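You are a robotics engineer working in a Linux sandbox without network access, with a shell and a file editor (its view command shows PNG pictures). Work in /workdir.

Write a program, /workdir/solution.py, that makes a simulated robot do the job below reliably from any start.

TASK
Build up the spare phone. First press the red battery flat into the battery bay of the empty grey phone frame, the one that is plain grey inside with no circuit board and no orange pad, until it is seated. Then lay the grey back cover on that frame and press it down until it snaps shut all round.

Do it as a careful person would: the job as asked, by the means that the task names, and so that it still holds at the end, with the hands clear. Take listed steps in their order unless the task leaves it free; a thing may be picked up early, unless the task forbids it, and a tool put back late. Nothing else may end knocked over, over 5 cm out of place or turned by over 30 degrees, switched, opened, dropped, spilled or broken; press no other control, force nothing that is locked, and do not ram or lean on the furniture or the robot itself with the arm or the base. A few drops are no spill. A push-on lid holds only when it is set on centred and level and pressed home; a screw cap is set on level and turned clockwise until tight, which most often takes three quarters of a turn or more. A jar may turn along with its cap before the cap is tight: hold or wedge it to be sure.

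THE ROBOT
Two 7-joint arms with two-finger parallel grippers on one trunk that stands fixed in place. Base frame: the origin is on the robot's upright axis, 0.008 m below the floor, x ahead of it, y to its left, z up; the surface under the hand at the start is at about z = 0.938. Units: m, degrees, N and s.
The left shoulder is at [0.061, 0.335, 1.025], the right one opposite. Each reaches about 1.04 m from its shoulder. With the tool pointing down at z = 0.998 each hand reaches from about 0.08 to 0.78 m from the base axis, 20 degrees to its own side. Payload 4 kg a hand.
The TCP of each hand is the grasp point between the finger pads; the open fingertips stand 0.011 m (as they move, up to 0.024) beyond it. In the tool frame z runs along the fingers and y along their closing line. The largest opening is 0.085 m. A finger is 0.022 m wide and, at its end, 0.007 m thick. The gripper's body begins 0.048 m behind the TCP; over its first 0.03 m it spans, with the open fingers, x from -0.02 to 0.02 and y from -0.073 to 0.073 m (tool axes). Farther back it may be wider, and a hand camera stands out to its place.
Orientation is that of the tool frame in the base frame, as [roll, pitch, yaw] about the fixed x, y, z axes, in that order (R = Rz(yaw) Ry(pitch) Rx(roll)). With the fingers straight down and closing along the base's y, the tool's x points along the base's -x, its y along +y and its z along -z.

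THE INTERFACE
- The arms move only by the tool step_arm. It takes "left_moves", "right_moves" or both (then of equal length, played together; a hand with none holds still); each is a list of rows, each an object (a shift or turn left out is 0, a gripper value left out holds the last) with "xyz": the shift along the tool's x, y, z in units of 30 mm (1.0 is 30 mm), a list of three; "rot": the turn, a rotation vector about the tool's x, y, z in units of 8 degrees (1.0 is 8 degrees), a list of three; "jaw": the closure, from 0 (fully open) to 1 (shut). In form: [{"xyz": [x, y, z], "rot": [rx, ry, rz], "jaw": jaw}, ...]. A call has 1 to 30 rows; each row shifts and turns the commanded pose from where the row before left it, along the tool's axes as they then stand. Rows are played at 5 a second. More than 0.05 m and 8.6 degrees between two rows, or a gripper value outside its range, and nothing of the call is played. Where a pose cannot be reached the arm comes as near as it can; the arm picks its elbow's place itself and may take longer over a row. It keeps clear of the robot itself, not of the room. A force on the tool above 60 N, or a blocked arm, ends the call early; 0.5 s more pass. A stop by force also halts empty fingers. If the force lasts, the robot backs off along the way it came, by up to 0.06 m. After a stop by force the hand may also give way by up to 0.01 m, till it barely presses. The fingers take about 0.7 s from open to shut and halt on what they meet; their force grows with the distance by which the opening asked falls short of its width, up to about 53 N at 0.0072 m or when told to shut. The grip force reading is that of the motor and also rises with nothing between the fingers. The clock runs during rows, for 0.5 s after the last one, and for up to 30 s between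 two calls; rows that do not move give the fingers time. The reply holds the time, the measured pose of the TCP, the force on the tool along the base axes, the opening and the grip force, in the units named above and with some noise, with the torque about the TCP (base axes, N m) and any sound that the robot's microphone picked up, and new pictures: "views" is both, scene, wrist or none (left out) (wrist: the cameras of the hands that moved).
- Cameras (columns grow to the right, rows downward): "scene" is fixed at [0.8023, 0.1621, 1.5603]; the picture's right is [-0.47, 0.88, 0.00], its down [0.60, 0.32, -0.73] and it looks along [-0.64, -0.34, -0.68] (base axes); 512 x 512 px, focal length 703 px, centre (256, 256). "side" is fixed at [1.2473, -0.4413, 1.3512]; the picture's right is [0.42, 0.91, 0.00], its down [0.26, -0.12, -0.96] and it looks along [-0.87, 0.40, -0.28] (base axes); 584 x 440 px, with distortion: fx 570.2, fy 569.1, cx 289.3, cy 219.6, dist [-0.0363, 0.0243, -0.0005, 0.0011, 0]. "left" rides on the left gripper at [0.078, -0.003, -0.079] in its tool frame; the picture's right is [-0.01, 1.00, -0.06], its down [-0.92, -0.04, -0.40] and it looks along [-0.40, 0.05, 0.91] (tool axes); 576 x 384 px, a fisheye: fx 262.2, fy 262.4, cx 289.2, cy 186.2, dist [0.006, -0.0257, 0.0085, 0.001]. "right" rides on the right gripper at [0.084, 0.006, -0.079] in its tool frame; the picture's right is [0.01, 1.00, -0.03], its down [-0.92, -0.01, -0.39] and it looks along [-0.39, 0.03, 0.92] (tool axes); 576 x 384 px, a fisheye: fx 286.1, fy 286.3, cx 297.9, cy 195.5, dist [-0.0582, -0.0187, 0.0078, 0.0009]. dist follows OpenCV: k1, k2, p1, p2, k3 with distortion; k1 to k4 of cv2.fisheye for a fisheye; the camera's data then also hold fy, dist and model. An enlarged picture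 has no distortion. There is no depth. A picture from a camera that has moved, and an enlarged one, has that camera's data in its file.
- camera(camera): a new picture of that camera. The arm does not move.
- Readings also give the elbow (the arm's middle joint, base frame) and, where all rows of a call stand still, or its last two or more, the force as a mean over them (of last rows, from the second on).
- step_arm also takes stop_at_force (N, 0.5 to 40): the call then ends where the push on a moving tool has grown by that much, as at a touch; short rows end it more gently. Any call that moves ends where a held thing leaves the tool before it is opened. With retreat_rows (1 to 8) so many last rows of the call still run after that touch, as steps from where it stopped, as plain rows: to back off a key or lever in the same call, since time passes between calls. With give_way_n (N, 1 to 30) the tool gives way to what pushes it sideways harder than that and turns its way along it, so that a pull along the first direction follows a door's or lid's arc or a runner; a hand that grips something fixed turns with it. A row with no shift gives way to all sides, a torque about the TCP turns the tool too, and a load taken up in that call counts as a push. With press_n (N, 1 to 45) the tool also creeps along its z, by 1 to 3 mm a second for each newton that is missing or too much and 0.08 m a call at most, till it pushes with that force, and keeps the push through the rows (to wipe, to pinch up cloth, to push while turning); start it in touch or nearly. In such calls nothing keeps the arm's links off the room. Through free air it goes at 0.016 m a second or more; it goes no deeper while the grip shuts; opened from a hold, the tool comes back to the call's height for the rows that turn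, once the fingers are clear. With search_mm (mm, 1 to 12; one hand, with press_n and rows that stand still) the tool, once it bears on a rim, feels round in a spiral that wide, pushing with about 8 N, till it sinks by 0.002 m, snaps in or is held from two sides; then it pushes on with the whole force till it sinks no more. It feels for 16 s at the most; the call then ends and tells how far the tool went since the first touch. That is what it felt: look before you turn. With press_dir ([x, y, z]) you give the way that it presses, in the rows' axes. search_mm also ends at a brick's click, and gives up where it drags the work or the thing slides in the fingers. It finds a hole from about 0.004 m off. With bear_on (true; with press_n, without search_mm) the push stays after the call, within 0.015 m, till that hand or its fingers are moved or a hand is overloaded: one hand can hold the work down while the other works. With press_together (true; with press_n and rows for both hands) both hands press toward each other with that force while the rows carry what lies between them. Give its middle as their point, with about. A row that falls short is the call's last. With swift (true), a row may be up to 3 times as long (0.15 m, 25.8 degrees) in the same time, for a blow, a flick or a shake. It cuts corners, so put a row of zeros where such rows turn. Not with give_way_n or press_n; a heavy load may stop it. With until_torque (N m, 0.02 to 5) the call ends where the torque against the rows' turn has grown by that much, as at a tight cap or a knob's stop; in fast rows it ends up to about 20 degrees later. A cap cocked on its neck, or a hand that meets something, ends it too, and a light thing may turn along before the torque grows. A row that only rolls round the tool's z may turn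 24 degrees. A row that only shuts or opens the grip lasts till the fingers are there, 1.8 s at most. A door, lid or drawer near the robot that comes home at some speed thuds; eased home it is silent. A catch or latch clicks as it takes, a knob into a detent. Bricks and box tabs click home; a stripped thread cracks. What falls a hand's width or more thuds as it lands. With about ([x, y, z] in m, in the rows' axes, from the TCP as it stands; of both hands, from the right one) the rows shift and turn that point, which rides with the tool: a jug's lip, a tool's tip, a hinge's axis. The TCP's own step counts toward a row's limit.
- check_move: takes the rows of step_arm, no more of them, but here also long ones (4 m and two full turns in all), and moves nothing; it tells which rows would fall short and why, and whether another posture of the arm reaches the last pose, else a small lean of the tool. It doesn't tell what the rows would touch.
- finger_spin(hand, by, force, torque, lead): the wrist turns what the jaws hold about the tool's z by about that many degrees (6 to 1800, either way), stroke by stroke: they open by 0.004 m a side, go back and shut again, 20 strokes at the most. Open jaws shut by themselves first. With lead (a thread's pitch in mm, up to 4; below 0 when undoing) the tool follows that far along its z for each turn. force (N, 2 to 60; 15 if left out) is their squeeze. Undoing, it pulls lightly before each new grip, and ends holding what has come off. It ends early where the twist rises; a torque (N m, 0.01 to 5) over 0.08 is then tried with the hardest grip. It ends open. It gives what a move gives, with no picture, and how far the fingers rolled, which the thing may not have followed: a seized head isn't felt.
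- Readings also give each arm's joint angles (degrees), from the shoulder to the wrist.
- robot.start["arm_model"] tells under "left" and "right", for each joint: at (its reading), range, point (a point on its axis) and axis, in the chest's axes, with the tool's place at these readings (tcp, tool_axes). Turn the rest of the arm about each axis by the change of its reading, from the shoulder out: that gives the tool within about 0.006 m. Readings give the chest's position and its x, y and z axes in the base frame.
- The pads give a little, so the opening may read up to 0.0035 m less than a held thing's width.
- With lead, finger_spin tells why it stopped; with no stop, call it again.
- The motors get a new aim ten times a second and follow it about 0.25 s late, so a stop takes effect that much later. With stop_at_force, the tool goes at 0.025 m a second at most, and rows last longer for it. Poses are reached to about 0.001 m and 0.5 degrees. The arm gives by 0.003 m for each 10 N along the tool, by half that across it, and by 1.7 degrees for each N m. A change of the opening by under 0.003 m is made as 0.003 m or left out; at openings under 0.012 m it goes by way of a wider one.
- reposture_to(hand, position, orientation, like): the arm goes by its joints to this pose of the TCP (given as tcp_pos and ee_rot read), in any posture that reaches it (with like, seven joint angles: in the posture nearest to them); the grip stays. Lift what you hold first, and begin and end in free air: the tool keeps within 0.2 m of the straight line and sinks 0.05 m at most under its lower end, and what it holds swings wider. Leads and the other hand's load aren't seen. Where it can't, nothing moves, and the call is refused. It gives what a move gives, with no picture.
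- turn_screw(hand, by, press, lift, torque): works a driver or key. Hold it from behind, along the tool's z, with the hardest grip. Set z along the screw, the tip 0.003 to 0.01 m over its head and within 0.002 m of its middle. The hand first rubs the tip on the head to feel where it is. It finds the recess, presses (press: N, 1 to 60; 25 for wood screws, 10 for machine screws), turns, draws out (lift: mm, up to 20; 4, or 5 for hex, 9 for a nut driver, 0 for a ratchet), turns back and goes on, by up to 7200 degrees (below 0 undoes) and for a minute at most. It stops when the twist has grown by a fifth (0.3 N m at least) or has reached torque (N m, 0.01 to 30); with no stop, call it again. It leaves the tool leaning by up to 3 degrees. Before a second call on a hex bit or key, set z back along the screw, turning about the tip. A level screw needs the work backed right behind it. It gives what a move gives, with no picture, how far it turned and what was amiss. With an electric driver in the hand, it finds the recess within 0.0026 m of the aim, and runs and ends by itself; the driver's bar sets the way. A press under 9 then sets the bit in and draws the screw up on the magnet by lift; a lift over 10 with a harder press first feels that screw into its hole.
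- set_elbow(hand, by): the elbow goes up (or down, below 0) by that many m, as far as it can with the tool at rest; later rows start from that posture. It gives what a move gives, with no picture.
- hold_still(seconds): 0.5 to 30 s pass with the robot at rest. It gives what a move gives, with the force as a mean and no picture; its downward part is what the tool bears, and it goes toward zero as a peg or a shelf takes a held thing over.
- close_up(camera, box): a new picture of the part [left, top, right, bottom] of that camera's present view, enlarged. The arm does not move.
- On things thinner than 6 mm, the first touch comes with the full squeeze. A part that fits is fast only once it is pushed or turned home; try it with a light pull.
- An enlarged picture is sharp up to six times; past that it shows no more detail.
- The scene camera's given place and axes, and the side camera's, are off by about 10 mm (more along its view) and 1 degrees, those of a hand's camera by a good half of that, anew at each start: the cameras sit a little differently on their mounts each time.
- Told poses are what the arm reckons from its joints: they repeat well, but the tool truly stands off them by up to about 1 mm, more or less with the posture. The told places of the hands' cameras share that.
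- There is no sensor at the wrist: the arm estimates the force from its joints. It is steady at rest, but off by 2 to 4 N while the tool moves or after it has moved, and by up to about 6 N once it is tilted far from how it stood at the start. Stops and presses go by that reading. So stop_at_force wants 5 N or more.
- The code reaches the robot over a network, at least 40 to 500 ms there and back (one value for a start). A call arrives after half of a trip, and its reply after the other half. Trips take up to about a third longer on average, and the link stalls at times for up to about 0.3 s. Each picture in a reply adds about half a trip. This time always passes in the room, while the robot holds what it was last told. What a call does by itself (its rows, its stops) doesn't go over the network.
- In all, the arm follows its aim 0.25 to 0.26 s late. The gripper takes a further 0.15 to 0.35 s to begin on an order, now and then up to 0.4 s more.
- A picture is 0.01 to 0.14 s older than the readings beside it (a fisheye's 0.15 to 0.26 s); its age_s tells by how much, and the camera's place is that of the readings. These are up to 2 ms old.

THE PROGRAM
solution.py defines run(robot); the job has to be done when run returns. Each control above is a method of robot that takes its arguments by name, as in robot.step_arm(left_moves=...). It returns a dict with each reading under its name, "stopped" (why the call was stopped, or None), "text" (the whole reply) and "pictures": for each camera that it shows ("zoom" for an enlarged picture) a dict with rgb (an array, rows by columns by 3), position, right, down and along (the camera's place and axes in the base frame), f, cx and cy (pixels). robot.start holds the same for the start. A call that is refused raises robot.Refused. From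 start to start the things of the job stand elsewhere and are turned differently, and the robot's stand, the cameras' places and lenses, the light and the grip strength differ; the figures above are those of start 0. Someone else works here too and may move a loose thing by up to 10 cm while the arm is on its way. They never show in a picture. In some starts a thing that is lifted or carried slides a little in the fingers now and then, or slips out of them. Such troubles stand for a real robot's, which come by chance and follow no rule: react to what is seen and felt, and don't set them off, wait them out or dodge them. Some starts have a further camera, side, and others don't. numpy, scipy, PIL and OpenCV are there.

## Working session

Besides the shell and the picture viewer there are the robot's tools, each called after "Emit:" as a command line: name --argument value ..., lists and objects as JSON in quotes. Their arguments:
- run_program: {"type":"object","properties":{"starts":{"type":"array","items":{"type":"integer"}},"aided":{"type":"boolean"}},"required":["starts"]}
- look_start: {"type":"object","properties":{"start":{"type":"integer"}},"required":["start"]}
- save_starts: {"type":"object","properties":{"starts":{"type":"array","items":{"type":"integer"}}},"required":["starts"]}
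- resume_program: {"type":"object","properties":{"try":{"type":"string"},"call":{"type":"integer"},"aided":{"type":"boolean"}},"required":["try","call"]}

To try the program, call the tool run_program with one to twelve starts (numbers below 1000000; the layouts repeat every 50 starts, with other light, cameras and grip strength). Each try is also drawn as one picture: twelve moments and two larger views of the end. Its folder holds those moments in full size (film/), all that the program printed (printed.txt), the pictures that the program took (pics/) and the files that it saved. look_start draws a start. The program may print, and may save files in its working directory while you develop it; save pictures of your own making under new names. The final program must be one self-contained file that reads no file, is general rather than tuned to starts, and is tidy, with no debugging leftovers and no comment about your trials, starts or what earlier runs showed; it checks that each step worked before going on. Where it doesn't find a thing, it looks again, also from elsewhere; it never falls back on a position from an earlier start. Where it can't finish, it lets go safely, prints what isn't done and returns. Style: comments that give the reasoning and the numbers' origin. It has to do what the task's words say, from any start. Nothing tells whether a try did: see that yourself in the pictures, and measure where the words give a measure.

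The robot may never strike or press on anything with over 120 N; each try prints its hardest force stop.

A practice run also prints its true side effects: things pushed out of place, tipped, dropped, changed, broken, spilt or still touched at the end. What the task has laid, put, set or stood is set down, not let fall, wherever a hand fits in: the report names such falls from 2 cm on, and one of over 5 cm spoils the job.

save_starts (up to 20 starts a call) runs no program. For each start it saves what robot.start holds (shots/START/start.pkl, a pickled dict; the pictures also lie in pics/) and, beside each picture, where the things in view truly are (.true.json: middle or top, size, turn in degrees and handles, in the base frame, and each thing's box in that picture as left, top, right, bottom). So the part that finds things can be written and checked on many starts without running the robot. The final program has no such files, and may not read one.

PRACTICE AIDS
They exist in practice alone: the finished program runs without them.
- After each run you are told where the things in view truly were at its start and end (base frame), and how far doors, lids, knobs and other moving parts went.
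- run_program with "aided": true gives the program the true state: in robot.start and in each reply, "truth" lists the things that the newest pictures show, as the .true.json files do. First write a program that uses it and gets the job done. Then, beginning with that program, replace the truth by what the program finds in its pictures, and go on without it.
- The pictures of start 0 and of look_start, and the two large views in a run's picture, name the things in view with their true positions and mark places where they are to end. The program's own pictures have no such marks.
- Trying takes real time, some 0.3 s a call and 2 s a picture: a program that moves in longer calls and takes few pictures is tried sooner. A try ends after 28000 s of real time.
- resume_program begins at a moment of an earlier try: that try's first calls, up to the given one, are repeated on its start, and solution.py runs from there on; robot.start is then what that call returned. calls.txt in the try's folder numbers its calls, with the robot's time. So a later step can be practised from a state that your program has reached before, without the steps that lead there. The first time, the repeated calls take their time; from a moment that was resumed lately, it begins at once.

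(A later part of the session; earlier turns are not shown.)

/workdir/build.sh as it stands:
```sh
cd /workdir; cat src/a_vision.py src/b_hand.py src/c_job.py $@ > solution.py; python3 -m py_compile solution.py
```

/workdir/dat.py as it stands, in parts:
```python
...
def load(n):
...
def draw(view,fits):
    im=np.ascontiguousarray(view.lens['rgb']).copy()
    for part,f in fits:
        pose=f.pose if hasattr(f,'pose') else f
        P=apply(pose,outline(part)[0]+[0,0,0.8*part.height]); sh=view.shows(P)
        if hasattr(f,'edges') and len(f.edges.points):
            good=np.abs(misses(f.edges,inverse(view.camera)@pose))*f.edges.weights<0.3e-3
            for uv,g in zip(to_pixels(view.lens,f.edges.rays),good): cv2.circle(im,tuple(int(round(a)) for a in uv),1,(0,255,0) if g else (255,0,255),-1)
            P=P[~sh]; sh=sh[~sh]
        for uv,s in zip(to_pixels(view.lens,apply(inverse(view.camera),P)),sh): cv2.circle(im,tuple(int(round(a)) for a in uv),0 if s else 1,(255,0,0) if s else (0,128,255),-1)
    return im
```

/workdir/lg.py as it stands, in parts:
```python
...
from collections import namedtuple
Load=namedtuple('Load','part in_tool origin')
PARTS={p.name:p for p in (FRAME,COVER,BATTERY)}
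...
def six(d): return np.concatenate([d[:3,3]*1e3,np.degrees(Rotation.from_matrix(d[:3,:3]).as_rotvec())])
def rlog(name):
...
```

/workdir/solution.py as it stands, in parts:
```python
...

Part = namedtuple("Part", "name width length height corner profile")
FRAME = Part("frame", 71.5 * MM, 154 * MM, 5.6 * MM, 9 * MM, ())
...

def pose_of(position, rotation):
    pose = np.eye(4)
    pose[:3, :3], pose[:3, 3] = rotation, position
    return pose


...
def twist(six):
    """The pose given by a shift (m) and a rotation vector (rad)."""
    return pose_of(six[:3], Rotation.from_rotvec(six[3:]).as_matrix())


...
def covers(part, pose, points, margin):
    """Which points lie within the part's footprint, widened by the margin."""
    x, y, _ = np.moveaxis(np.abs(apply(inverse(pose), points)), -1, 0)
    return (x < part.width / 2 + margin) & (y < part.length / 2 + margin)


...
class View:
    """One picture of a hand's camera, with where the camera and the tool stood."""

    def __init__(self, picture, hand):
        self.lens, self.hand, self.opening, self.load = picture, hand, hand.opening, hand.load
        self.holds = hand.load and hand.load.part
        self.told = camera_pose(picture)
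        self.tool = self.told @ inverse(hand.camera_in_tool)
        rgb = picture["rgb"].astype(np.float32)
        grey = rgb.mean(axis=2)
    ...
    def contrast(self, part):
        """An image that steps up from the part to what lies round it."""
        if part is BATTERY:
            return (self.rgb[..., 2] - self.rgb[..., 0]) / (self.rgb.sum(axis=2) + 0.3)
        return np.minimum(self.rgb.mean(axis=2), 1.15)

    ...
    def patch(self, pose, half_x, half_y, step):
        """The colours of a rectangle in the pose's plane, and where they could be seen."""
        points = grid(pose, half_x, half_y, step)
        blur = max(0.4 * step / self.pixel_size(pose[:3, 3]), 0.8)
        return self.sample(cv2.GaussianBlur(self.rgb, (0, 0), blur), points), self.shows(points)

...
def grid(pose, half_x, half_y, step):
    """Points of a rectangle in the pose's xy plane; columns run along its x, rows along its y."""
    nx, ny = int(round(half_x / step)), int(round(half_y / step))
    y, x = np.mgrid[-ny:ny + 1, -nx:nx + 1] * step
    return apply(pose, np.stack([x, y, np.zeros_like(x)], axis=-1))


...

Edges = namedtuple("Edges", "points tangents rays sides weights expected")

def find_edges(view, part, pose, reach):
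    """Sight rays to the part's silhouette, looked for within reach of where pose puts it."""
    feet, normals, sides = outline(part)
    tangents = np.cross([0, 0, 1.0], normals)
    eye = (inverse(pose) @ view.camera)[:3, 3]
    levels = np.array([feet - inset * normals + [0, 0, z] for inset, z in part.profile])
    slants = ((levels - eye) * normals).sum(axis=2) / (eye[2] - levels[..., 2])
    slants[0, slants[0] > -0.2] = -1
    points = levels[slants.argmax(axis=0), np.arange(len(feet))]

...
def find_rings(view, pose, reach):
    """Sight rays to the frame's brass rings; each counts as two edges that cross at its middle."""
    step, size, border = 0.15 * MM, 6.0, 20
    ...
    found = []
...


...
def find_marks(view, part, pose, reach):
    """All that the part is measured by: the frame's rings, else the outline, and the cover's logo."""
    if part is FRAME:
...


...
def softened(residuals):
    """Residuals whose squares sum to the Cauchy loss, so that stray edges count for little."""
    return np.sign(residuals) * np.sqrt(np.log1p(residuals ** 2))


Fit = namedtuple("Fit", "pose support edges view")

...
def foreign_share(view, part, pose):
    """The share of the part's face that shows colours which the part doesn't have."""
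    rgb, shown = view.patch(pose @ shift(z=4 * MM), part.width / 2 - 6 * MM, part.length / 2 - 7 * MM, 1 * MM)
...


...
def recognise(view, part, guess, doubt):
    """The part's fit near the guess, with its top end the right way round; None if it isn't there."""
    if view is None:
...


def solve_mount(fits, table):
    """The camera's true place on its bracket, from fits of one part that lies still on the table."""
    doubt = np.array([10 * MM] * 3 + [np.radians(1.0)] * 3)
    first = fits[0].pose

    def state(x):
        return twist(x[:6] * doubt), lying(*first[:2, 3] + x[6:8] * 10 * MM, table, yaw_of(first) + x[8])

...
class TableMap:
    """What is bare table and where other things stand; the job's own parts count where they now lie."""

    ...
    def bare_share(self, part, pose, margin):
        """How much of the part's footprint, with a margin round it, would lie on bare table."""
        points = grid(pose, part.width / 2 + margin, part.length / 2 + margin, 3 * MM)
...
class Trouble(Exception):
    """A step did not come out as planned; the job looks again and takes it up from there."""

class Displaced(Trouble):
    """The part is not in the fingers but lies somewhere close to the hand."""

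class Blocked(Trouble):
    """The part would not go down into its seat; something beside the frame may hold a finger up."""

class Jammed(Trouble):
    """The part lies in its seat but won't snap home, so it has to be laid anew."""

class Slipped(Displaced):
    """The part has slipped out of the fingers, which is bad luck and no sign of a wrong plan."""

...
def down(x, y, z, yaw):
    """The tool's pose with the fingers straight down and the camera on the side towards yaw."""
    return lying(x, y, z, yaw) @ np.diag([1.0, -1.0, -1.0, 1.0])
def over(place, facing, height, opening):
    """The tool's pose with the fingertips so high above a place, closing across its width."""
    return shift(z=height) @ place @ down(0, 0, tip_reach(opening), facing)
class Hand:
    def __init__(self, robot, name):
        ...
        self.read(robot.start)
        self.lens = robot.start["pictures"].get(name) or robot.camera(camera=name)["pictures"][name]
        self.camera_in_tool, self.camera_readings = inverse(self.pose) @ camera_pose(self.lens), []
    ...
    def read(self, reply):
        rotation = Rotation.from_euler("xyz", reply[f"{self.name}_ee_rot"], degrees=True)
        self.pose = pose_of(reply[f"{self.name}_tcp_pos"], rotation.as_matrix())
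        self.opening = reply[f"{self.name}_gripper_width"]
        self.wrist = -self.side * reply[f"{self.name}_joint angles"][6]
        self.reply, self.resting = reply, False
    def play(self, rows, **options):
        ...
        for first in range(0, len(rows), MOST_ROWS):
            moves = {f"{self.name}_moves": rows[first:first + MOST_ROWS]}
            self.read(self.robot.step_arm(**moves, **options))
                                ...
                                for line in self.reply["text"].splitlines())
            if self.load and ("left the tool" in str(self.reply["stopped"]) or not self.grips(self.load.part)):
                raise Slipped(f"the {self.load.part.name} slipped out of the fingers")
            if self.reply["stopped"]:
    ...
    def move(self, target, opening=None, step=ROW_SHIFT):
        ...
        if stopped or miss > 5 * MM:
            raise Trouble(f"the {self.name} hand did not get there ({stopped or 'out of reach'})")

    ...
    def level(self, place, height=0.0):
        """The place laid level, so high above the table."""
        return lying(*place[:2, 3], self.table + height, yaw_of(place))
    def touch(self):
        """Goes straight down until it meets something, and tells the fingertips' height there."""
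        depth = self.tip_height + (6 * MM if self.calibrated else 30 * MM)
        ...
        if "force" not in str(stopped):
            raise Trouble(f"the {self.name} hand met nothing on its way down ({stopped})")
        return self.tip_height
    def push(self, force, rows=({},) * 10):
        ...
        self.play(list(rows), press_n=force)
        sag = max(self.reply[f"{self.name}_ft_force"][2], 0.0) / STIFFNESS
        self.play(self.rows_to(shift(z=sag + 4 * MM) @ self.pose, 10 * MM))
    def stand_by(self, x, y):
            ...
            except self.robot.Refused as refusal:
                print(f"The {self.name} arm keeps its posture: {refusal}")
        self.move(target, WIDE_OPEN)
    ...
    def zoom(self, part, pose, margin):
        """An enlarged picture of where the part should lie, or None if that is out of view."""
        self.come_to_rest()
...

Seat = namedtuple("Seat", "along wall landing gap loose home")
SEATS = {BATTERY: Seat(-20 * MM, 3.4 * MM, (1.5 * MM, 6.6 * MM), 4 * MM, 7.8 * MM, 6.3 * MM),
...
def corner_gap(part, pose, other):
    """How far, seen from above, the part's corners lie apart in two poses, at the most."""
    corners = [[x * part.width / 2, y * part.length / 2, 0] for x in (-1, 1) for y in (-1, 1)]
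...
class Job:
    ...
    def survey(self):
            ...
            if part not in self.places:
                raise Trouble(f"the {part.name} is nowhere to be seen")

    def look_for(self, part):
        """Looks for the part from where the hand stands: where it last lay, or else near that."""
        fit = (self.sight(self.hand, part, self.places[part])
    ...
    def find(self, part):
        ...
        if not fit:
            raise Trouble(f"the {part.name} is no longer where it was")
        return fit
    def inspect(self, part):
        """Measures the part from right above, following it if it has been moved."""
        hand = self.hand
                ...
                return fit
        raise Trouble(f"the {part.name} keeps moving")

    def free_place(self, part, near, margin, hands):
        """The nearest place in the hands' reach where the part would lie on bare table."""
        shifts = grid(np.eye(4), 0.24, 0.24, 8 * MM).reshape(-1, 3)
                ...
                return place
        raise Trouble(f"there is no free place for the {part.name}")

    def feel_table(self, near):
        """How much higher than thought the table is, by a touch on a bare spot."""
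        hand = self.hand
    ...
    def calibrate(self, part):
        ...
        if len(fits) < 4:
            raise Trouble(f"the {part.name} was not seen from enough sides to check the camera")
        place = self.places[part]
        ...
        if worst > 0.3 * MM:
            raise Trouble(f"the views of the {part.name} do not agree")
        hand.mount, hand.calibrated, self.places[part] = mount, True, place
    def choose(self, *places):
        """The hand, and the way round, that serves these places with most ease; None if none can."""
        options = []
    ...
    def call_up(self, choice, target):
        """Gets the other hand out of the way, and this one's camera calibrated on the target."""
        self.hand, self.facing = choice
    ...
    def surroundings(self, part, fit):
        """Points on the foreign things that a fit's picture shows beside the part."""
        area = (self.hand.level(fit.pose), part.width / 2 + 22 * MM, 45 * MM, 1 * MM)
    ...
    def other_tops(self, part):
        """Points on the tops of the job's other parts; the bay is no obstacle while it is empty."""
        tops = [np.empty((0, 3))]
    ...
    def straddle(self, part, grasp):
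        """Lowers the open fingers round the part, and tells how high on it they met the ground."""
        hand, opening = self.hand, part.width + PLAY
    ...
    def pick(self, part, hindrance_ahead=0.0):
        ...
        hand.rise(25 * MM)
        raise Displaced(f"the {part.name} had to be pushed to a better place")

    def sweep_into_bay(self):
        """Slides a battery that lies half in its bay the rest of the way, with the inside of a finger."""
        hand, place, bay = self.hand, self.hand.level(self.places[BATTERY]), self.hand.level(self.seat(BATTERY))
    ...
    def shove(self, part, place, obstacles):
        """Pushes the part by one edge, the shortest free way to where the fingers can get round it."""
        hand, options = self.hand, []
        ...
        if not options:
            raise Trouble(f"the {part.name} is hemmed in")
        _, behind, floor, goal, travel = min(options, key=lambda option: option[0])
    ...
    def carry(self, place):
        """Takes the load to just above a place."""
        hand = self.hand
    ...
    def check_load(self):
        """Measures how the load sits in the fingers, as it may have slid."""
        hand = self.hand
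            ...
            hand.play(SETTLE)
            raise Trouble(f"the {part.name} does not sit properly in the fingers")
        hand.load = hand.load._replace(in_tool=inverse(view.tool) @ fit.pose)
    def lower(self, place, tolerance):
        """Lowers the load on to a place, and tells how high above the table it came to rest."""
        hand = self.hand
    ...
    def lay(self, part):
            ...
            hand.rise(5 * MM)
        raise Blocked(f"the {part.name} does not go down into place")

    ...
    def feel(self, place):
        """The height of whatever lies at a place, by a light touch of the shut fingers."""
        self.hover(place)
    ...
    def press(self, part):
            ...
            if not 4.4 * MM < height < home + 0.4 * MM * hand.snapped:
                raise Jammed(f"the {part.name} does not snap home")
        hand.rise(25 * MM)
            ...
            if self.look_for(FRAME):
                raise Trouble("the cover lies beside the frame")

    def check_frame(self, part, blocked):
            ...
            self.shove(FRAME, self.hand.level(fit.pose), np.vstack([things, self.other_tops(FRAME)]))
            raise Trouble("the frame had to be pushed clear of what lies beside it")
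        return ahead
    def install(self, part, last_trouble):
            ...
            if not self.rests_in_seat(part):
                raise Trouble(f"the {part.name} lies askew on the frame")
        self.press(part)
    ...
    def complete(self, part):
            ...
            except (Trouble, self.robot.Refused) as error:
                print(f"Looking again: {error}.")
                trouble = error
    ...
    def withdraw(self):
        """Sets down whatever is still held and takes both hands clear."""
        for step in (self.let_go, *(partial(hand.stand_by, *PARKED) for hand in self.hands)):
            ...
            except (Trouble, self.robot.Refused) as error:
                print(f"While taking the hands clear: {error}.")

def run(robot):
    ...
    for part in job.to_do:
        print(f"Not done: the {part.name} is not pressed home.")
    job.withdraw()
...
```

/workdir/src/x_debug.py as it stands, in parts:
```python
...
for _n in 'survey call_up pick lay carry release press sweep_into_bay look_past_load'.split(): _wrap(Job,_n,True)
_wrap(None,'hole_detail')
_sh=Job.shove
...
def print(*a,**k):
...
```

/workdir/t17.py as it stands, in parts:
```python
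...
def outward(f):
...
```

```bash
cd /workdir && mkdir -p old && cp src/a_vision.py src/b_hand.py src/c_job.py old/ && cat > src/a_vision.py <<'E'
"""Builds up the spare phone: seats the red battery in the empty grey frame, then snaps the cover on.

The cover goes over the frame only within about 0.6 mm, while a hand's camera is told only to some
6 mm and the table's height to 10 mm or more. So the program works in this order:

1. Both hands' cameras look the table over; each part is known by its size and its own marks.
2. The working hand calibrates its camera on the frame and finds the table's height by touch.
3. It picks the part up, measures part and frame from one stand, and lowers the part into its seat.
4. It checks by sight and touch that the part lies in the seat, presses until it hears the snap,
   and feels that the part is down at its middle and at both ends.

A step that fails its check raises Trouble; the job then looks again and goes on from what it finds.
Poses are 4 x 4 matrices in the base frame; lengths are in m, angles in degrees, forces in N.
"""

from collections import namedtuple
from functools import partial
from itertools import combinations

import cv2
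import numpy as np
from scipy import ndimage
from scipy.optimize import least_squares
from scipy.spatial.transform import Rotation

MM = 0.001


# ------------------------------------------------------------------------------------------ The parts

# A part's origin is the middle of its underside; x runs across it and y towards its top end.
# All figures here are measured dimensions of the parts. corner is the corners' radius; profile holds
# the bends of the side wall that can form the silhouette, as (inset, height).
Part = namedtuple("Part", "name width length height corner profile", defaults=(0.0, 0.0, ()))
FRAME = Part("frame", 71.5 * MM, 154 * MM, 5.6 * MM, 9 * MM)
COVER = Part("cover", 75.5 * MM, 158 * MM, 6.8 * MM, 11 * MM,
             ((0.4 * MM, 0), (0.4 * MM, 4.8 * MM), (2.6 * MM, 6.8 * MM)))
BATTERY = Part("battery", 61 * MM, 82 * MM, 3.6 * MM, 3 * MM, ((0, 1.5 * MM), (0.17 * MM, 3.1 * MM)))
BAY = Part("bay", 65 * MM, 86 * MM)

# The middle of the lettering on the cover, and the ten brass screw rings on the frame's rim.
LOGO = np.array([0, -45.3 * MM, COVER.height])
RING_PITCH = 29.5 * MM
RINGS = np.array([[x * MM, i * RING_PITCH - 58 * MM, FRAME.height] for x in (-34, 34) for i in range(5)])


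# ---------------------------------------------------------------------------------------------- Poses

inverse = np.linalg.inv


def pose_of(position, rotation):
    pose = np.eye(4)
    pose[:3, :3], pose[:3, 3] = rotation, position
    return pose


def shift(x=0.0, y=0.0, z=0.0):
    return pose_of([x, y, z], np.eye(3))


def turn(degrees):
    return pose_of([0, 0, 0], Rotation.from_euler("z", degrees, degrees=True).as_matrix())


def twist(six):
    """The pose given by a shift (m) and a rotation vector (rad)."""
    return pose_of(six[:3], Rotation.from_rotvec(six[3:]).as_matrix())


def lying(x, y, z, yaw):
    return shift(x, y, z) @ turn(yaw)


def yaw_of(pose):
    return float(np.degrees(np.arctan2(pose[1, 0], pose[0, 0])))


def wrap(degrees):
    return (degrees + 180.0) % 360.0 - 180.0


def distance(pose, other):
    """How far apart two poses are, seen from above."""
    return float(np.linalg.norm(pose[:2, 3] - other[:2, 3]))


def apply(pose, points):
    return np.asarray(points) @ pose[:3, :3].T + pose[:3, 3]


def grid(pose, half_x, half_y, step):
    """Points of a rectangle in the pose's xy plane; columns run along its x, rows along its y."""
    nx, ny = int(round(half_x / step)), int(round(half_y / step))
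    y, x = np.mgrid[-ny:ny + 1, -nx:nx + 1] * step
    return apply(pose, np.stack([x, y, np.zeros_like(x)], axis=-1))


def footprint(part, pose, margin, step):
    """Points all over the part's footprint, widened by the margin."""
    return grid(pose, part.width / 2 + margin, part.length / 2 + margin, step)


def covers(part, pose, points, margin):
    """Which points lie within the part's footprint, widened by the margin."""
    x, y, _ = np.moveaxis(np.abs(apply(inverse(pose), points)), -1, 0)
    return (x < part.width / 2 + margin) & (y < part.length / 2 + margin)


def corner_gap(part, pose, other):
    """How far, seen from above, the part's corners lie apart in two poses, at the most."""
    corners = [[x * part.width / 2, y * part.length / 2, 0] for x in (-1, 1) for y in (-1, 1)]
    return float(np.abs(apply(inverse(other) @ pose, corners) - corners)[:, :2].max())


def tip_reach(opening):
    """How far the fingertips stand beyond the TCP: they swing on an arc, from 24 mm shut to 11 mm open."""
    return float(np.interp(opening / MM, [0, 34.4, 61.2, 68.4, 76.4, 80.4, 85.2],
                           [23.8, 22.7, 18.2, 16.4, 13.8, 12.4, 10.5])) * MM


# ------------------------------------------------------------------------------------------- Pictures

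def camera_pose(picture):
    axes = np.stack([picture["right"], picture["down"], picture["along"]], axis=1)
    return pose_of(picture["position"], Rotation.from_matrix(axes).as_matrix())


def to_pixels(lens, points):
    """Pixels of points given in the camera's own axes; enlarged pictures have no distortion."""
    x, y, z = np.moveaxis(points, -1, 0)
    if lens.get("model") == "fisheye":
        radius = np.maximum(np.hypot(x, y), 1e-9)
        angle = np.arctan2(radius, z)
        scale = angle * np.polyval([*lens["dist"][::-1], 1.0], angle ** 2) / radius
    else:
        scale = 1.0 / np.maximum(z, 1e-3)
    return np.stack([lens["cx"] + lens["f"] * scale * x,
                     lens["cy"] + lens.get("fy", lens["f"]) * scale * y], axis=-1)


# Added to the divisor of a colour ratio, so that the grain in dark places doesn't pass for colour.
DARK = 0.15


class View:
    """One picture of a hand's camera, with where the camera and the tool stood."""

    def __init__(self, picture, hand):
        self.lens, self.hand, self.opening, self.load = picture, hand, hand.opening, hand.load
        self.holds = hand.load and hand.load.part
        self.told = camera_pose(picture)
        self.tool = self.told @ inverse(hand.camera_in_tool)
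        # The pale table makes up the brighter pixels, short of glints. Scaling it to (1, 1, 1) takes
        # out the light and the colour cast, so all colour limits below are shares of the table's.
        rgb = picture["rgb"].astype(np.float32)
        grey = rgb.mean(axis=2)
        low, high = np.percentile(grey, [70, 90])
        self.rgb = rgb / np.maximum(np.median(rgb[(grey >= low) & (grey <= high)], axis=0), 1.0)

    @property
    def camera(self):
        """The camera's told pose, put right by the calibration."""
        return self.told @ self.hand.mount

    def pixel_size(self, point):
        return float(np.linalg.norm(point - self.camera[:3, 3])) / self.lens["f"]

    def contrast(self, part):
        """An image that steps up from the part to what lies round it."""
        if part is BATTERY:  # By its redness it stands out from the dark frame as from the table.
            return (self.rgb[..., 2] - self.rgb[..., 0]) / (self.rgb.sum(axis=2) + 2 * DARK)
        return np.minimum(self.rgb.mean(axis=2), 1.15)  # Glints are cut off just above the table.

    def sample(self, image, points):
        pixels = to_pixels(self.lens, apply(inverse(self.camera), points)).astype(np.float32)
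        return cv2.remap(image, pixels, None, cv2.INTER_LINEAR, borderMode=cv2.BORDER_REPLICATE)

    def shows(self, points):
        """Which points lie in the picture, within 60 degrees of its axis, and not behind the hand."""
        seen = apply(inverse(self.camera), points)
        pixels = to_pixels(self.lens, seen)
        inside = ((pixels > 2) & (pixels < np.array(self.rgb.shape[1::-1]) - 3)).all(axis=-1)
        inside &= seen[..., 2] > 0.5 * np.linalg.norm(seen, axis=-1)

        # A finger is taken as a wedge, 22 mm wide, that thickens outward from 12 mm at its tip up to
        # the gripper's body, 62 mm higher. Each sight ray is tested in nine slices of that width.
        eye = (inverse(self.tool) @ self.camera)[:3, 3]
        rays = apply(inverse(self.tool), points) - eye
        ahead = np.minimum(rays[..., 0], -1e-6)
        margin = 2 * MM if self.hand.calibrated else 7 * MM
        for face in np.linspace(-1, 1, 9) * (11 * MM + margin):
            along = (face - eye[0]) / ahead
            out = np.abs(eye[1] + along * rays[..., 1]) - self.opening / 2
            up = tip_reach(self.opening) - eye[2] - along * rays[..., 2]
            finger = (up > -margin) & (out > -margin) & (out < 12 * MM + 0.7 * up + margin)
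            inside &= ~((along < 1.02) & (finger | (up > 62 * MM)))

        if self.load:  # A held part hides what lies lower than itself.
            to_load = inverse(self.tool @ self.load.in_tool)
            eye, ends = (to_load @ self.camera)[:3, 3], apply(to_load, points)
            along = (eye[2] - self.load.part.height) / (eye[2] - ends[..., 2:])
            behind = covers(self.load.part, np.eye(4), eye + along * (ends - eye), 2 * MM)
            inside &= ~(behind & (ends[..., 2] < -5 * MM))
        return inside

    def patch(self, pose, half_x, half_y, step):
        """The colours of a rectangle in the pose's plane, and where they could be seen."""
        points = grid(pose, half_x, half_y, step)
        blur = max(0.4 * step / self.pixel_size(pose[:3, 3]), 0.8)
        return self.sample(cv2.GaussianBlur(self.rgb, (0, 0), blur), points), self.shows(points)


# ----------------------------------------------------------------------------- Finding a part roughly

# A step in contrast that counts as a full edge. The parts' own steps are twice that and more, which
# leaves room for blur and shade.
FULL_EDGE = 0.16


def find_outlines(view, part, around, radius, turns, step, count):
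    """Places of the part's outline within radius of a pose, as (support, pose), best first."""
    # The picture is laid flat at the height of the part's edge. There the part is a rectangle of
    # known size, whose support is the share of its four sides that show an outward step.
    half = radius + np.hypot(part.width, part.length) / 2 + 4 * step
    points = grid(around @ shift(z=0.7 * part.height), half, half, step)
    blur = max(0.4 * step / view.pixel_size(around[:3, 3]), 0.3)
    image = view.sample(cv2.GaussianBlur(view.contrast(part), (0, 0), blur), points)
    shown = cv2.erode(view.shows(points).astype(np.float32), np.ones((3, 3)))
    size = image.shape[0]
    middle = size // 2
    span = int(radius / step)
    halves = np.array([part.width, part.length]) / 2 / step
    scores = []
    for angle in turns:
        warp = cv2.getRotationMatrix2D((middle, middle), float(angle), 1.0)
        turned = cv2.warpAffine(image, warp, (size, size), borderMode=cv2.BORDER_REPLICATE)
        known = cv2.warpAffine(shown, warp, (size, size))
        total = 0.0
        for axis in (0, 1):
            rise = np.roll(turned, -1, 1 - axis) - np.roll(turned, 1, 1 - axis)
            straight = 2 * int(halves[1 - axis] - part.corner / step) + 1
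            for sign in (-1, 1):
                # A hidden stretch counts a quarter: less than an edge, more than the lack of one.
                support = known * np.clip(sign * rise / FULL_EDGE, 0, 1) + (1 - known) * 0.25
                side = cv2.blur(support, (1, straight) if axis == 0 else (straight, 1))
                centre = middle + sign * halves[axis] * np.eye(2)[axis]
                total = total + cv2.getRectSubPix(side, (2 * span + 1,) * 2, tuple(centre)) / 4
        back = cv2.getRotationMatrix2D((span, span), -float(angle), 1.0)
        scores.append(cv2.warpAffine(total, back, total.shape))
    scores = ndimage.gaussian_filter(np.array(scores), 0.5, mode="nearest")
    best, which = scores.max(axis=0), scores.argmax(axis=0)
    found = []
    for _ in range(count):
        row, column = np.unravel_index(best.argmax(), best.shape)
        place = lying((column - span) * step, (row - span) * step, 0, turns[which[row, column]])
        found.append((float(best[row, column]), around @ place))
        cv2.circle(best, (int(column), int(row)), int(0.6 * part.width / step), 0.0, -1)
    return found


def rough_places(view, part, around, radius, turns, step, height_doubt, count=1):
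    """Poses where over a third of the part's outline shows, best first, the height being unsure."""
    # From one height to the next the part's apparent length changes by 2.5 steps of the grid.
    spacing = 2.5 * step * (view.camera[2, 3] - around[2, 3]) / part.length
    levels = int(height_doubt / spacing)
    found = [place for level in range(-levels, levels + 1) for place in
             find_outlines(view, part, around @ shift(z=level * spacing), radius, turns, step, count)]
    return [pose for support, pose in sorted(found, key=lambda place: -place[0]) if support > 0.35]


# --------------------------------------------------------------------------- Measuring a part closely

# Bits of edge on a part (points and tangents, in its axes), the sight rays on which they were seen
# (camera's axes), their sides (0, 1 long; 2, 3 short; 4 logo), and how many there should have been.
Edges = namedtuple("Edges", "points tangents rays sides weights expected")
Fit = namedtuple("Fit", "pose support edges view")


def outline(part):
    """Points every 3 mm along the four straight sides, their outward normals and their sides."""
    points, normals, sides = [], [], []
    halves = (part.width / 2, part.length / 2)
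    for side, (axis, sign) in enumerate([(0, -1), (0, 1), (1, -1), (1, 1)]):
        straight = halves[1 - axis] - part.corner - 1 * MM
        for along in np.linspace(-straight, straight, int(2 * straight / (3 * MM)) + 1):
            normals.append(sign * np.eye(3)[axis])
            points.append(normals[-1] * halves[axis] + along * np.eye(3)[1 - axis])
            sides.append(side)
    return np.array(points), np.array(normals), np.array(sides)


def find_edges(view, part, pose, reach):
    """Sight rays to the part's silhouette, looked for within reach of where pose puts it."""
    # The silhouette is the bend of the wall whose sight ray slants farthest outward. The wall's foot
    # is taken only where the camera stands well outside it.
    feet, normals, sides = outline(part)
    tangents = np.cross([0, 0, 1.0], normals)
    eye = (inverse(pose) @ view.camera)[:3, 3]
    levels = np.array([feet - inset * normals + [0, 0, z] for inset, z in part.profile])
    slants = ((levels - eye) * normals).sum(axis=2) / (eye[2] - levels[..., 2])
    slants[0, slants[0] > -0.2] = -1
    points = levels[slants.argmax(axis=0), np.arange(len(feet))]

    # Profiles across the edge in thirds of a pixel, each a mean over 4 mm of edge against the grain.
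    step = view.pixel_size(pose[:3, 3]) / 3
    offsets = np.arange(-int(reach / step) - 6, int(reach / step) + 7) * step
    across = points[:, None] + offsets[:, None] * normals[:, None]
    image = view.contrast(part)
    profiles = np.mean([view.sample(image, apply(pose, across + along * tangents[:, None]))
                        for along in np.linspace(-2, 2, 11) * MM], axis=0)
    rise = strength = 10 * ndimage.gaussian_filter1d(profiles, 2.5, axis=1, order=1, mode="nearest")
    shown = view.shows(apply(pose, points))
    expected, weights = shown.copy(), np.ones(len(points))
    if part is COVER:
        # The dark cover has a shadow round its foot. So steps count relative to the brightness, and
        # the far edges, which hide that shadow, count most. Over something dark it shows no edge.
        strength = rise * 0.7 / (profiles + 0.1)
        weights[slants.max(axis=0) < 0.25] = 0.5 if view.holds is part else 0.15
        expected &= view.sample(image, apply(pose, points + 4 * MM * normals)[None])[0] > 0.55
    keep, hits = [], []
    for i in np.flatnonzero(expected):
        before, here, after, clear = rise[i, 5:-7], rise[i, 6:-6], rise[i, 7:-5], strength[i, 6:-6]
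        peaks = np.flatnonzero((here > before) & (here >= after)
                               & (clear > max(0.4 * FULL_EDGE, 0.5 * clear.max())))
        if len(peaks):
            j = peaks[-1]  # The outermost clear step; those inside it are glints on the bevel.
            fine = 0.5 * (before[j] - after[j]) / (before[j] - 2 * here[j] + after[j])
            keep.append(i)
            hits.append(points[i] + (offsets[6 + j] + fine * step) * normals[i])
    rays = apply(inverse(view.camera) @ pose, np.reshape(hits, (-1, 3)))
    return Edges(points[keep], tangents[keep], rays, sides[keep], weights[keep],
                 (expected.sum() + shown.sum()) / 2)


def find_rings(view, pose, reach):
    """Sight rays to the frame's brass rings; each counts as two edges that cross at its middle."""
    # Unlike the frame's outline, the rings are free of shadows. Each is a yellow spot, some 2 mm
    # across, and shows as a peak of the Hessian's determinant at a scale of 6 steps, or 0.9 mm.
    step, size, border = 0.15 * MM, 6.0, 20
    yellow = view.rgb[..., 1] - view.rgb[..., 2]
    shown = RINGS[view.shows(apply(pose, RINGS))]
    found = []
    for ring in shown:
        around = grid(pose @ shift(*ring), *[reach + border * step] * 2, step)
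        patch, inner = view.sample(yellow, around), np.s_[border:-border, border:-border]
        xx, yy, xy = (size ** 2 * ndimage.gaussian_filter(patch, size, order, mode="nearest")[inner]
                      for order in ((0, 2), (2, 0), (1, 1)))
        spot, around = (xx * yy - xy ** 2) * (xx < 0), around[inner]
        peak = np.unravel_index(spot.argmax(), spot.shape)
        above_grain = spot[peak] > 0.006 ** 2
        if above_grain and 0 < min(peak) and max(peak) < len(spot) - 1:
            near = np.linalg.norm(around - around[peak], axis=2) < 1 * MM
            cap = np.maximum(spot - 0.7 * spot[peak], 0) * near
            found += [(ring, np.tensordot(cap, around) / cap.sum())] * 2
    points, hits = np.reshape(found, (-1, 2, 3)).swapaxes(0, 1)
    return Edges(points, np.tile(np.eye(3)[:2], (len(points) // 2, 1)), apply(inverse(view.camera), hits),
                 (points[:, 0] > 0).astype(int), np.ones(len(points)), 2 * len(shown))


def find_logo(view, pose):
    """How clearly (1 is clear) the cover's logo shows within 8 mm of where it belongs, and its middle."""
    # The logo is one line of thin, pale strokes, about 21 by 4 mm. In quarter millimetres: each third
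    # of it (29 by 15) must hold more such strokes than the lines above and below (22 away).
    points = grid(pose @ shift(*LOGO), 20 * MM, 15 * MM, 0.25 * MM)
    grey = cv2.GaussianBlur(view.sample(view.rgb.mean(axis=2), points), (0, 0), 0.7)
    strokes = cv2.morphologyEx(grey, cv2.MORPH_TOPHAT, np.ones((1, 9))) * view.shows(points)
    line = cv2.blur(strokes, (29, 15))
    alone = line - np.maximum(np.roll(line, 22, axis=0), np.roll(line, -22, axis=0))
    whole = np.min([np.roll(alone, third, axis=1) for third in (-27, 0, 27)], axis=0)[28:-28, 44:-44]
    row, column = np.add(np.unravel_index(whole.argmax(), whole.shape), (28, 44))
    box = np.s_[row - 14:row + 15, max(column - 60, 0):column + 61]
    rows, columns = np.nonzero(strokes[box] >= min(1.5 * whole.max(), strokes[box].max()))
    middle = points[box][int(np.median(rows)), int(np.percentile(columns, [2, 98]).mean())]
    return float(whole.max()) / 0.025, middle


def find_marks(view, part, pose, reach):
    """All that the part is measured by: the frame's rings, else the outline, and the cover's logo."""
    if part is FRAME:
        return find_rings(view, pose, reach + MM)
    edges = find_edges(view, part, pose, reach)
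    clarity, middle = find_logo(view, pose) if part is COVER else (0, None)
    if clarity < 1:
        return edges
    # Where the cover overlaps the frame, the logo tells whose edges are whose. It has the say of a
    # short side (20 points), but is found five times less sharply.
    logo = ([LOGO] * 20, np.tile(np.eye(3)[:2], (10, 1)), [apply(inverse(view.camera), middle)] * 20,
            [4] * 20, [0.2] * 20)
    return Edges(*map(np.concatenate, zip(edges, logo)), edges.expected + 20)


def misses(edges, part_in_camera):
    """By how much (m) each sight ray passes the edge that it belongs to, times its weight."""
    square = np.cross(edges.rays, edges.tangents @ part_in_camera[:3, :3].T)
    square /= np.linalg.norm(square, axis=1, keepdims=True)
    return (apply(part_in_camera, edges.points) * square).sum(axis=1) * edges.weights


def softened(residuals):
    """Residuals whose squares sum to the Cauchy loss, so that stray edges count for little."""
    return np.sign(residuals) * np.sqrt(np.log1p(residuals ** 2))


def fit_part(view, part, guess, doubt, reach):
    """The part's pose, fitted to marks that are looked for ever closer to it.

    doubt tells how far the guess may be off, in mm along and degrees about its axes. The support is
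    the share of the marks that lie within 0.3 mm, about a pixel; it is 0 if they don't pin the pose.
    """
    doubt = np.append(np.multiply(doubt[:3], MM), np.radians(doubt[3:]))
    seen, change = inverse(view.camera) @ guess, np.zeros(6)

    def residuals(x, edges, scale):
        worth = np.sqrt(30 / len(edges.points))  # Neighbours err alike, so all count as 30 together.
        return np.append(worth * softened(misses(edges, seen @ twist(x * doubt)) / scale), x)

    for within in (reach, max(reach / 2, 1.2 * MM), 0.8 * MM):
        edges = find_marks(view, part, guess @ twist(change * doubt), within)
        if len(edges.points) < 8:
            return Fit(guess, 0.0, edges, view)
        change = least_squares(residuals, change, args=(edges, within / 5), method="lm", max_nfev=300).x
    good = np.abs(misses(edges, seen @ twist(change * doubt))) < 0.3 * MM
    per_side = np.bincount(edges.sides[good], minlength=4)
    if part is FRAME:
        pinned = good.sum() >= 9
    else:
        pinned = per_side[:2].max() >= 8 and per_side[2:].max() >= 6 and (per_side >= 4).sum() >= 3
    misplaced_logo = np.sum(edges.sides[~good] == 4)
    support = (good.sum() - 1.5 * misplaced_logo) / max(edges.expected, 1)
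    return Fit(guess @ twist(change * doubt), pinned * support, edges, view)


def solve_mount(fits, table):
    """The camera's true place on its bracket, from fits of one part that lies still on the table.

    The bracket's error turns with the wrist and the part doesn't, which tells the two apart. Gives
    the correction, the part's pose and the median miss in the view that agrees least.
    """
    doubt = np.array([10 * MM] * 3 + [np.radians(1.0)] * 3)  # The stated error of the cameras.
    first = fits[0].pose

    def state(x):
        return twist(x[:6] * doubt), lying(*first[:2, 3] + x[6:8] * 10 * MM, table, yaw_of(first) + x[8])

    def all_misses(x):
        mount, pose = state(x)
        return [misses(fit.edges, inverse(fit.view.told @ mount) @ pose) for fit in fits]

    def residuals(x, scale):
        return np.append(softened(np.concatenate(all_misses(x)) / scale), x[:6])

    best = np.zeros(9)
    for scale in (5 * MM, 0.25 * MM):
        best = least_squares(residuals, best, args=(scale,), method="lm").x
    return *state(best), max(np.median(np.abs(miss)) for miss in all_misses(best))


# ------------------------------------------------------------------- Telling the parts from their like

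def top_end_sign(view, part, pose):
    """How clearly (1 is clear) the part shows the marks that it has if its top end is the pose's +y."""
    if part is BATTERY:  # A yellow strip runs along the end with the contacts.
        rgb, shown = view.patch(pose @ shift(0, 38 * MM, part.height), 25 * MM, 1 * MM, 1 * MM)
        yellow = (rgb[..., 1] - rgb[..., 2]) / (rgb[..., 1] + DARK)
        return float((yellow * shown).sum() / (shown.sum() + 10)) / 0.1
    if part is COVER:
        clarity, middle = find_logo(view, pose)
        return clarity * (np.linalg.norm(middle - apply(pose, LOGO)) < 3.5 * MM)
    steps = []
    for y in (24.5 * MM, -63 * MM):  # The bay's end walls are steps in brightness across the frame.
        rgb, shown = view.patch(pose @ shift(0, y, 4.5 * MM), 26 * MM, 4 * MM, 0.5 * MM)
        grey = np.log(rgb.mean(axis=2) + 0.1)[:, shown.all(axis=0)]
        under_battery = np.mean(rgb[..., 0] > 1.25 * rgb[..., 2]) >= 0.55
        if grey.shape[1] > 30 and not under_battery:
            steps.append(np.abs(np.median(grey[2:] - grey[:-2], axis=1)).max())
    return float(np.mean(steps or 0)) / 0.1


# The frame's limit is half of what an orange pad takes up, and far less than a circuit board. The
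# cover's and the battery's leave room for glints and print.
MOST_FOREIGN = {FRAME: 0.025, COVER: 0.2, BATTERY: 0.4}


def foreign_share(view, part, pose):
    """The share of the part's face that shows colours which the part doesn't have."""
    rgb, shown = view.patch(pose @ shift(z=4 * MM), part.width / 2 - 6 * MM, part.length / 2 - 7 * MM, MM)
    red, green, blue = np.moveaxis(rgb + DARK, -1, 0)
    if part is BATTERY:
        foreign = red - 2 * green + blue < 0.1 * red  # Anything but red.
    else:
        # In hue, 0.28 lies midway between the battery's red and the pad's orange. The battery's yellow
        # strip belongs in the frame, so orange is not looked for from 10 mm past the middle on.
        orange = green - blue > np.maximum(0.15 * green, 0.28 * (red - blue))
        orange[len(orange) // 2 + 10:] = False
        # The grey of both parts is bluish, the cover's more so; boards are about twice as coloured.
        foreign = orange | (green - red > 0.14 * green)
        foreign |= blue - red > (0.3 if part is COVER else 0.21) * blue
    if part is COVER:
        foreign |= red - green > 0.25 * red
    return float((foreign & shown).sum() + 1) / (shown.sum() + 1)


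def hole_is_empty(view, pose):
    """Whether the cover's camera hole shows plain table; on a closed phone it shows the lenses."""
    rgb, shown = view.patch(pose @ shift(-25 * MM, 53.5 * MM, COVER.height), 3.5 * MM, 9 * MM, 0.5 * MM)
    grey = np.log(rgb.mean(axis=2) + 0.1)
    # Grain and shade vary the brightness by some 5 per cent, the lenses' rims by some 20.
    return shown.all() and np.std(grey - cv2.GaussianBlur(grey, (0, 0), 3)) < 0.12


# How far from the guess a part is still found in a close picture.
CLOSE_RANGE = 18 * MM


def recognise(view, part, guess, doubt):
    """The part's fit near the guess, with its top end the right way round; None if it isn't there."""
    if view is None:
        return None
    fits = [fit_part(view, part, guess, doubt, 2.5 * MM)]
    if fits[0].support < 0.92:
        roughs = rough_places(view, part, guess, CLOSE_RANGE, np.arange(-9, 10, 1.5), 1.5 * MM,
                              2 * doubt[2] * MM)
        fits += [fit_part(view, part, rough, doubt, reach * MM) for rough in roughs[:4] for reach in (2.5, 5)]
    best = max(fits, key=lambda fit: fit.support)
    if part is FRAME and 0 < best.support < 0.85:  # The rings repeat, so it may be off by whole rings.
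        fits += [fit_part(view, part, best.pose @ shift(y=rings * RING_PITCH), doubt, 2.5 * MM)
                 for rings in (-2, -1, 1, 2)]
    for fit in sorted(fits, key=lambda fit: -fit.support)[:3]:
        if fit.support < 0.55:  # Two sides of anything oblong would give a half.
            break
        signs = [top_end_sign(view, part, fit.pose @ turn(angle)) for angle in (0, 180)]
        if max(signs) < max(1.0, 1.5 * min(signs)):
            continue
        if signs[1] > signs[0]:
            fit = fit_part(view, part, fit.pose @ turn(180), doubt, 2.5 * MM)
        if foreign_share(view, part, fit.pose) < MOST_FOREIGN[part]:
            return fit
    return None


# ------------------------------------------------------------------------------------------ The table

def clutter(view, pose, half_x, half_y, step):
    """Where a rectangle on the table isn't pale, grey and smooth as the table is, and where it was seen."""
    rgb, shown = view.patch(pose, half_x, half_y, step)
    grey, brightest = rgb.mean(axis=2), rgb.max(axis=2)
    coloured = (brightest - rgb.min(axis=2)) / (brightest + DARK) > 0.12
    detailed = np.abs(grey - cv2.GaussianBlur(grey, (0, 0), 1.5)) > 0.035
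    return shown & ((grey < 0.4) | coloured | detailed), shown


class TableMap:
    """What is bare table and where other things stand; the job's own parts count where they now lie."""

    STEP = 4 * MM

    def __init__(self, views, places, height):
        # The map spans all that the hands reach. Each camera is trusted for its own half.
        area = (lying(0.55, 0, height, 0), 0.36, 0.52, self.STEP)
        points = grid(*area)
        cluttered, shown = np.any([clutter(view, *area) & (points[..., 1] * view.hand.side > -0.06)
                                   for view in views], axis=0)
        bare = shown & ~cluttered
        for part, place in places.items():
            cluttered &= ~covers(part, place, points, 20 * MM)

        # The table's top is the hull of the largest bare region. Lines under three cells wide, such as
        # the edges of shadows, are no things.
        regions, _ = ndimage.label(bare)
        rows, columns = np.nonzero(regions == 1 + np.bincount(regions[bare] - 1, minlength=1).argmax())
        top = np.zeros(bare.shape, np.uint8)
        if len(rows):
            cv2.fillConvexPoly(top, cv2.convexHull(np.stack([columns, rows], axis=1)), 1)
        cluttered &= top > 0
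        cores = ndimage.binary_erosion(cluttered, np.ones((3, 3)))
        solid = ndimage.binary_fill_holes(ndimage.binary_propagation(cores, np.ones((3, 3)), cluttered))
        self.bare, self.things = top * (shown & ~solid), points[solid]
        self.corner, self.places = points[0, 0], places

    def bare_share(self, part, pose, margin):
        """How much of the part's footprint, with a margin round it, would lie on bare table."""
        points = footprint(part, pose, margin, 3 * MM)
        columns, rows, _ = np.moveaxis((points - self.corner) / self.STEP, -1, 0)
        bare = ndimage.map_coordinates(self.bare, [rows, columns], order=0) > 0
        for other, place in self.places.items():
            if other is not part:
                bare &= ~covers(other, place, points, 0.0)
        return bare.mean()

    def things_under(self, part, poses, margin):
        """Whether the part would pass over other things, by a square centimetre or more."""
        return any(covers(part, pose, self.things, margin).sum() > 5 for pose in poses)
E
cat > src/b_hand.py <<'E'


# --------------------------------------------------------------------------------- What can go wrong

class Trouble(Exception):
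    """A step did not come out as planned; the job looks again and takes it up from there."""


class Blocked(Trouble):
    """The part would not go down into its seat; something beside the frame may hold a finger up."""


class Jammed(Trouble):
    """The part lies in its seat but won't snap home, so it has to be laid anew."""


class Displaced(Trouble):
    """The part is not in the fingers but lies somewhere close to the hand."""


class Slipped(Displaced):
    """The part has slipped out of the fingers, which is bad luck and no sign of a wrong plan."""


# ------------------------------------------------------------------------------------------ The hands

# From the robot's description: the widest opening, the rows' units, and the most rows in a call.
WIDE_OPEN = 85.2 * MM
ROW_SHIFT, ROW_TURN, MOST_ROWS = 30 * MM, 8.0, 30
# The arm follows 0.25 s late; two still rows let it arrive.
SETTLE = [{}, {}]
# Well above the 4 N by which the force reading can be off in motion.
TOUCH_FORCE = 7.0
# Arm and fingers together give about twice the 0.3 mm a newton that is stated for the arm alone.
STIFFNESS = 1.6 / MM
# The stated reach with the tool pointing down, as a distance from the shoulder seen from above.
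REACH = 0.675
# The table's stated height. It only tells where to begin looking; the true one is seen and felt.
TABLE = 0.938

# A held part, its pose in the tool's axes, and where it was picked up.
Load = namedtuple("Load", "part in_tool origin")


def down(x, y, z, yaw):
    """The tool's pose with the fingers straight down and the camera on the side towards yaw."""
    return lying(x, y, z, yaw) @ np.diag([1.0, -1.0, -1.0, 1.0])


def over(place, facing, height, opening):
    """The tool's pose with the fingertips so high above a place; facing +-90, they close across it."""
    return shift(z=height) @ place @ down(0, 0, tip_reach(opening), facing)


class Hand:
    """One arm with its gripper and camera. Each arm errs in its own way, so each feels the table itself."""

    def __init__(self, robot, name):
        self.robot, self.name = robot, name
        self.side = 1 if name == "left" else -1
        self.shoulder = np.array([0.061, 0.335 * self.side])
        self.read(robot.start)
        self.lens = robot.start["pictures"].get(name) or robot.camera(camera=name)["pictures"][name]
        self.camera_in_tool, self.camera_readings = inverse(self.pose) @ camera_pose(self.lens), []
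        self.mount, self.table, self.calibrated = np.eye(4), TABLE, False
        self.load, self.snapped = None, False

    def read(self, reply):
        rotation = Rotation.from_euler("xyz", reply[f"{self.name}_ee_rot"], degrees=True)
        self.pose = pose_of(reply[f"{self.name}_tcp_pos"], rotation.as_matrix())
        self.opening = reply[f"{self.name}_gripper_width"]
        self.joints = reply[f"{self.name}_joint angles"]
        self.force = reply[f"{self.name}_ft_force"]
        self.resting = False

    def play(self, rows, **options):
        """Plays the rows, listening for a snap and minding the load; tells why they stopped, or None."""
        for first in range(0, len(rows), MOST_ROWS):
            reply = self.robot.step_arm(**{f"{self.name}_moves": rows[first:first + MOST_ROWS]}, **options)
            self.read(reply)
            self.snapped |= any(line.startswith("heard") and ("snap" in line or "click" in line)
                                for line in reply["text"].splitlines())
            if self.load and ("left the tool" in str(reply["stopped"]) or not self.grips(self.load.part)):
                raise Slipped(f"the {self.load.part.name} slipped out of the fingers")
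            if reply["stopped"]:
                return reply["stopped"]
        return None

    def grips(self, part):
        """Whether the part holds the fingers apart; without it they close by over 3 mm more."""
        return abs(self.opening - part.width) < 1.8 * MM

    @property
    def tip_height(self):
        return self.pose[2, 3] - tip_reach(self.opening) - self.table

    def level(self, place, height=0.0):
        """The place laid level, so high above the table."""
        return lying(*place[:2, 3], self.table + height, yaw_of(place))

    def bearing(self, pose):
        """The direction of a pose from the shoulder, seen from above."""
        x, y = pose[:2, 3] - self.shoulder
        return float(np.degrees(np.arctan2(y, x)))

    def winding(self, pose):
        """How far the wrist is wound at a pose; at 0 the camera is on the side away from the shoulder."""
        return wrap(yaw_of(pose) - self.bearing(pose))

    def stretch(self, pose):
        return float(np.linalg.norm(pose[:2, 3] - self.shoulder))

    def within_reach(self, pose, reach=REACH - 0.02):
        """The pose, drawn in towards the shoulder if it lies too far out."""
        excess = max(1 - reach / self.stretch(pose), 0.0)
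        return shift(*excess * (self.shoulder - pose[:2, 3])) @ pose

    def way_to(self, target, step=ROW_SHIFT):
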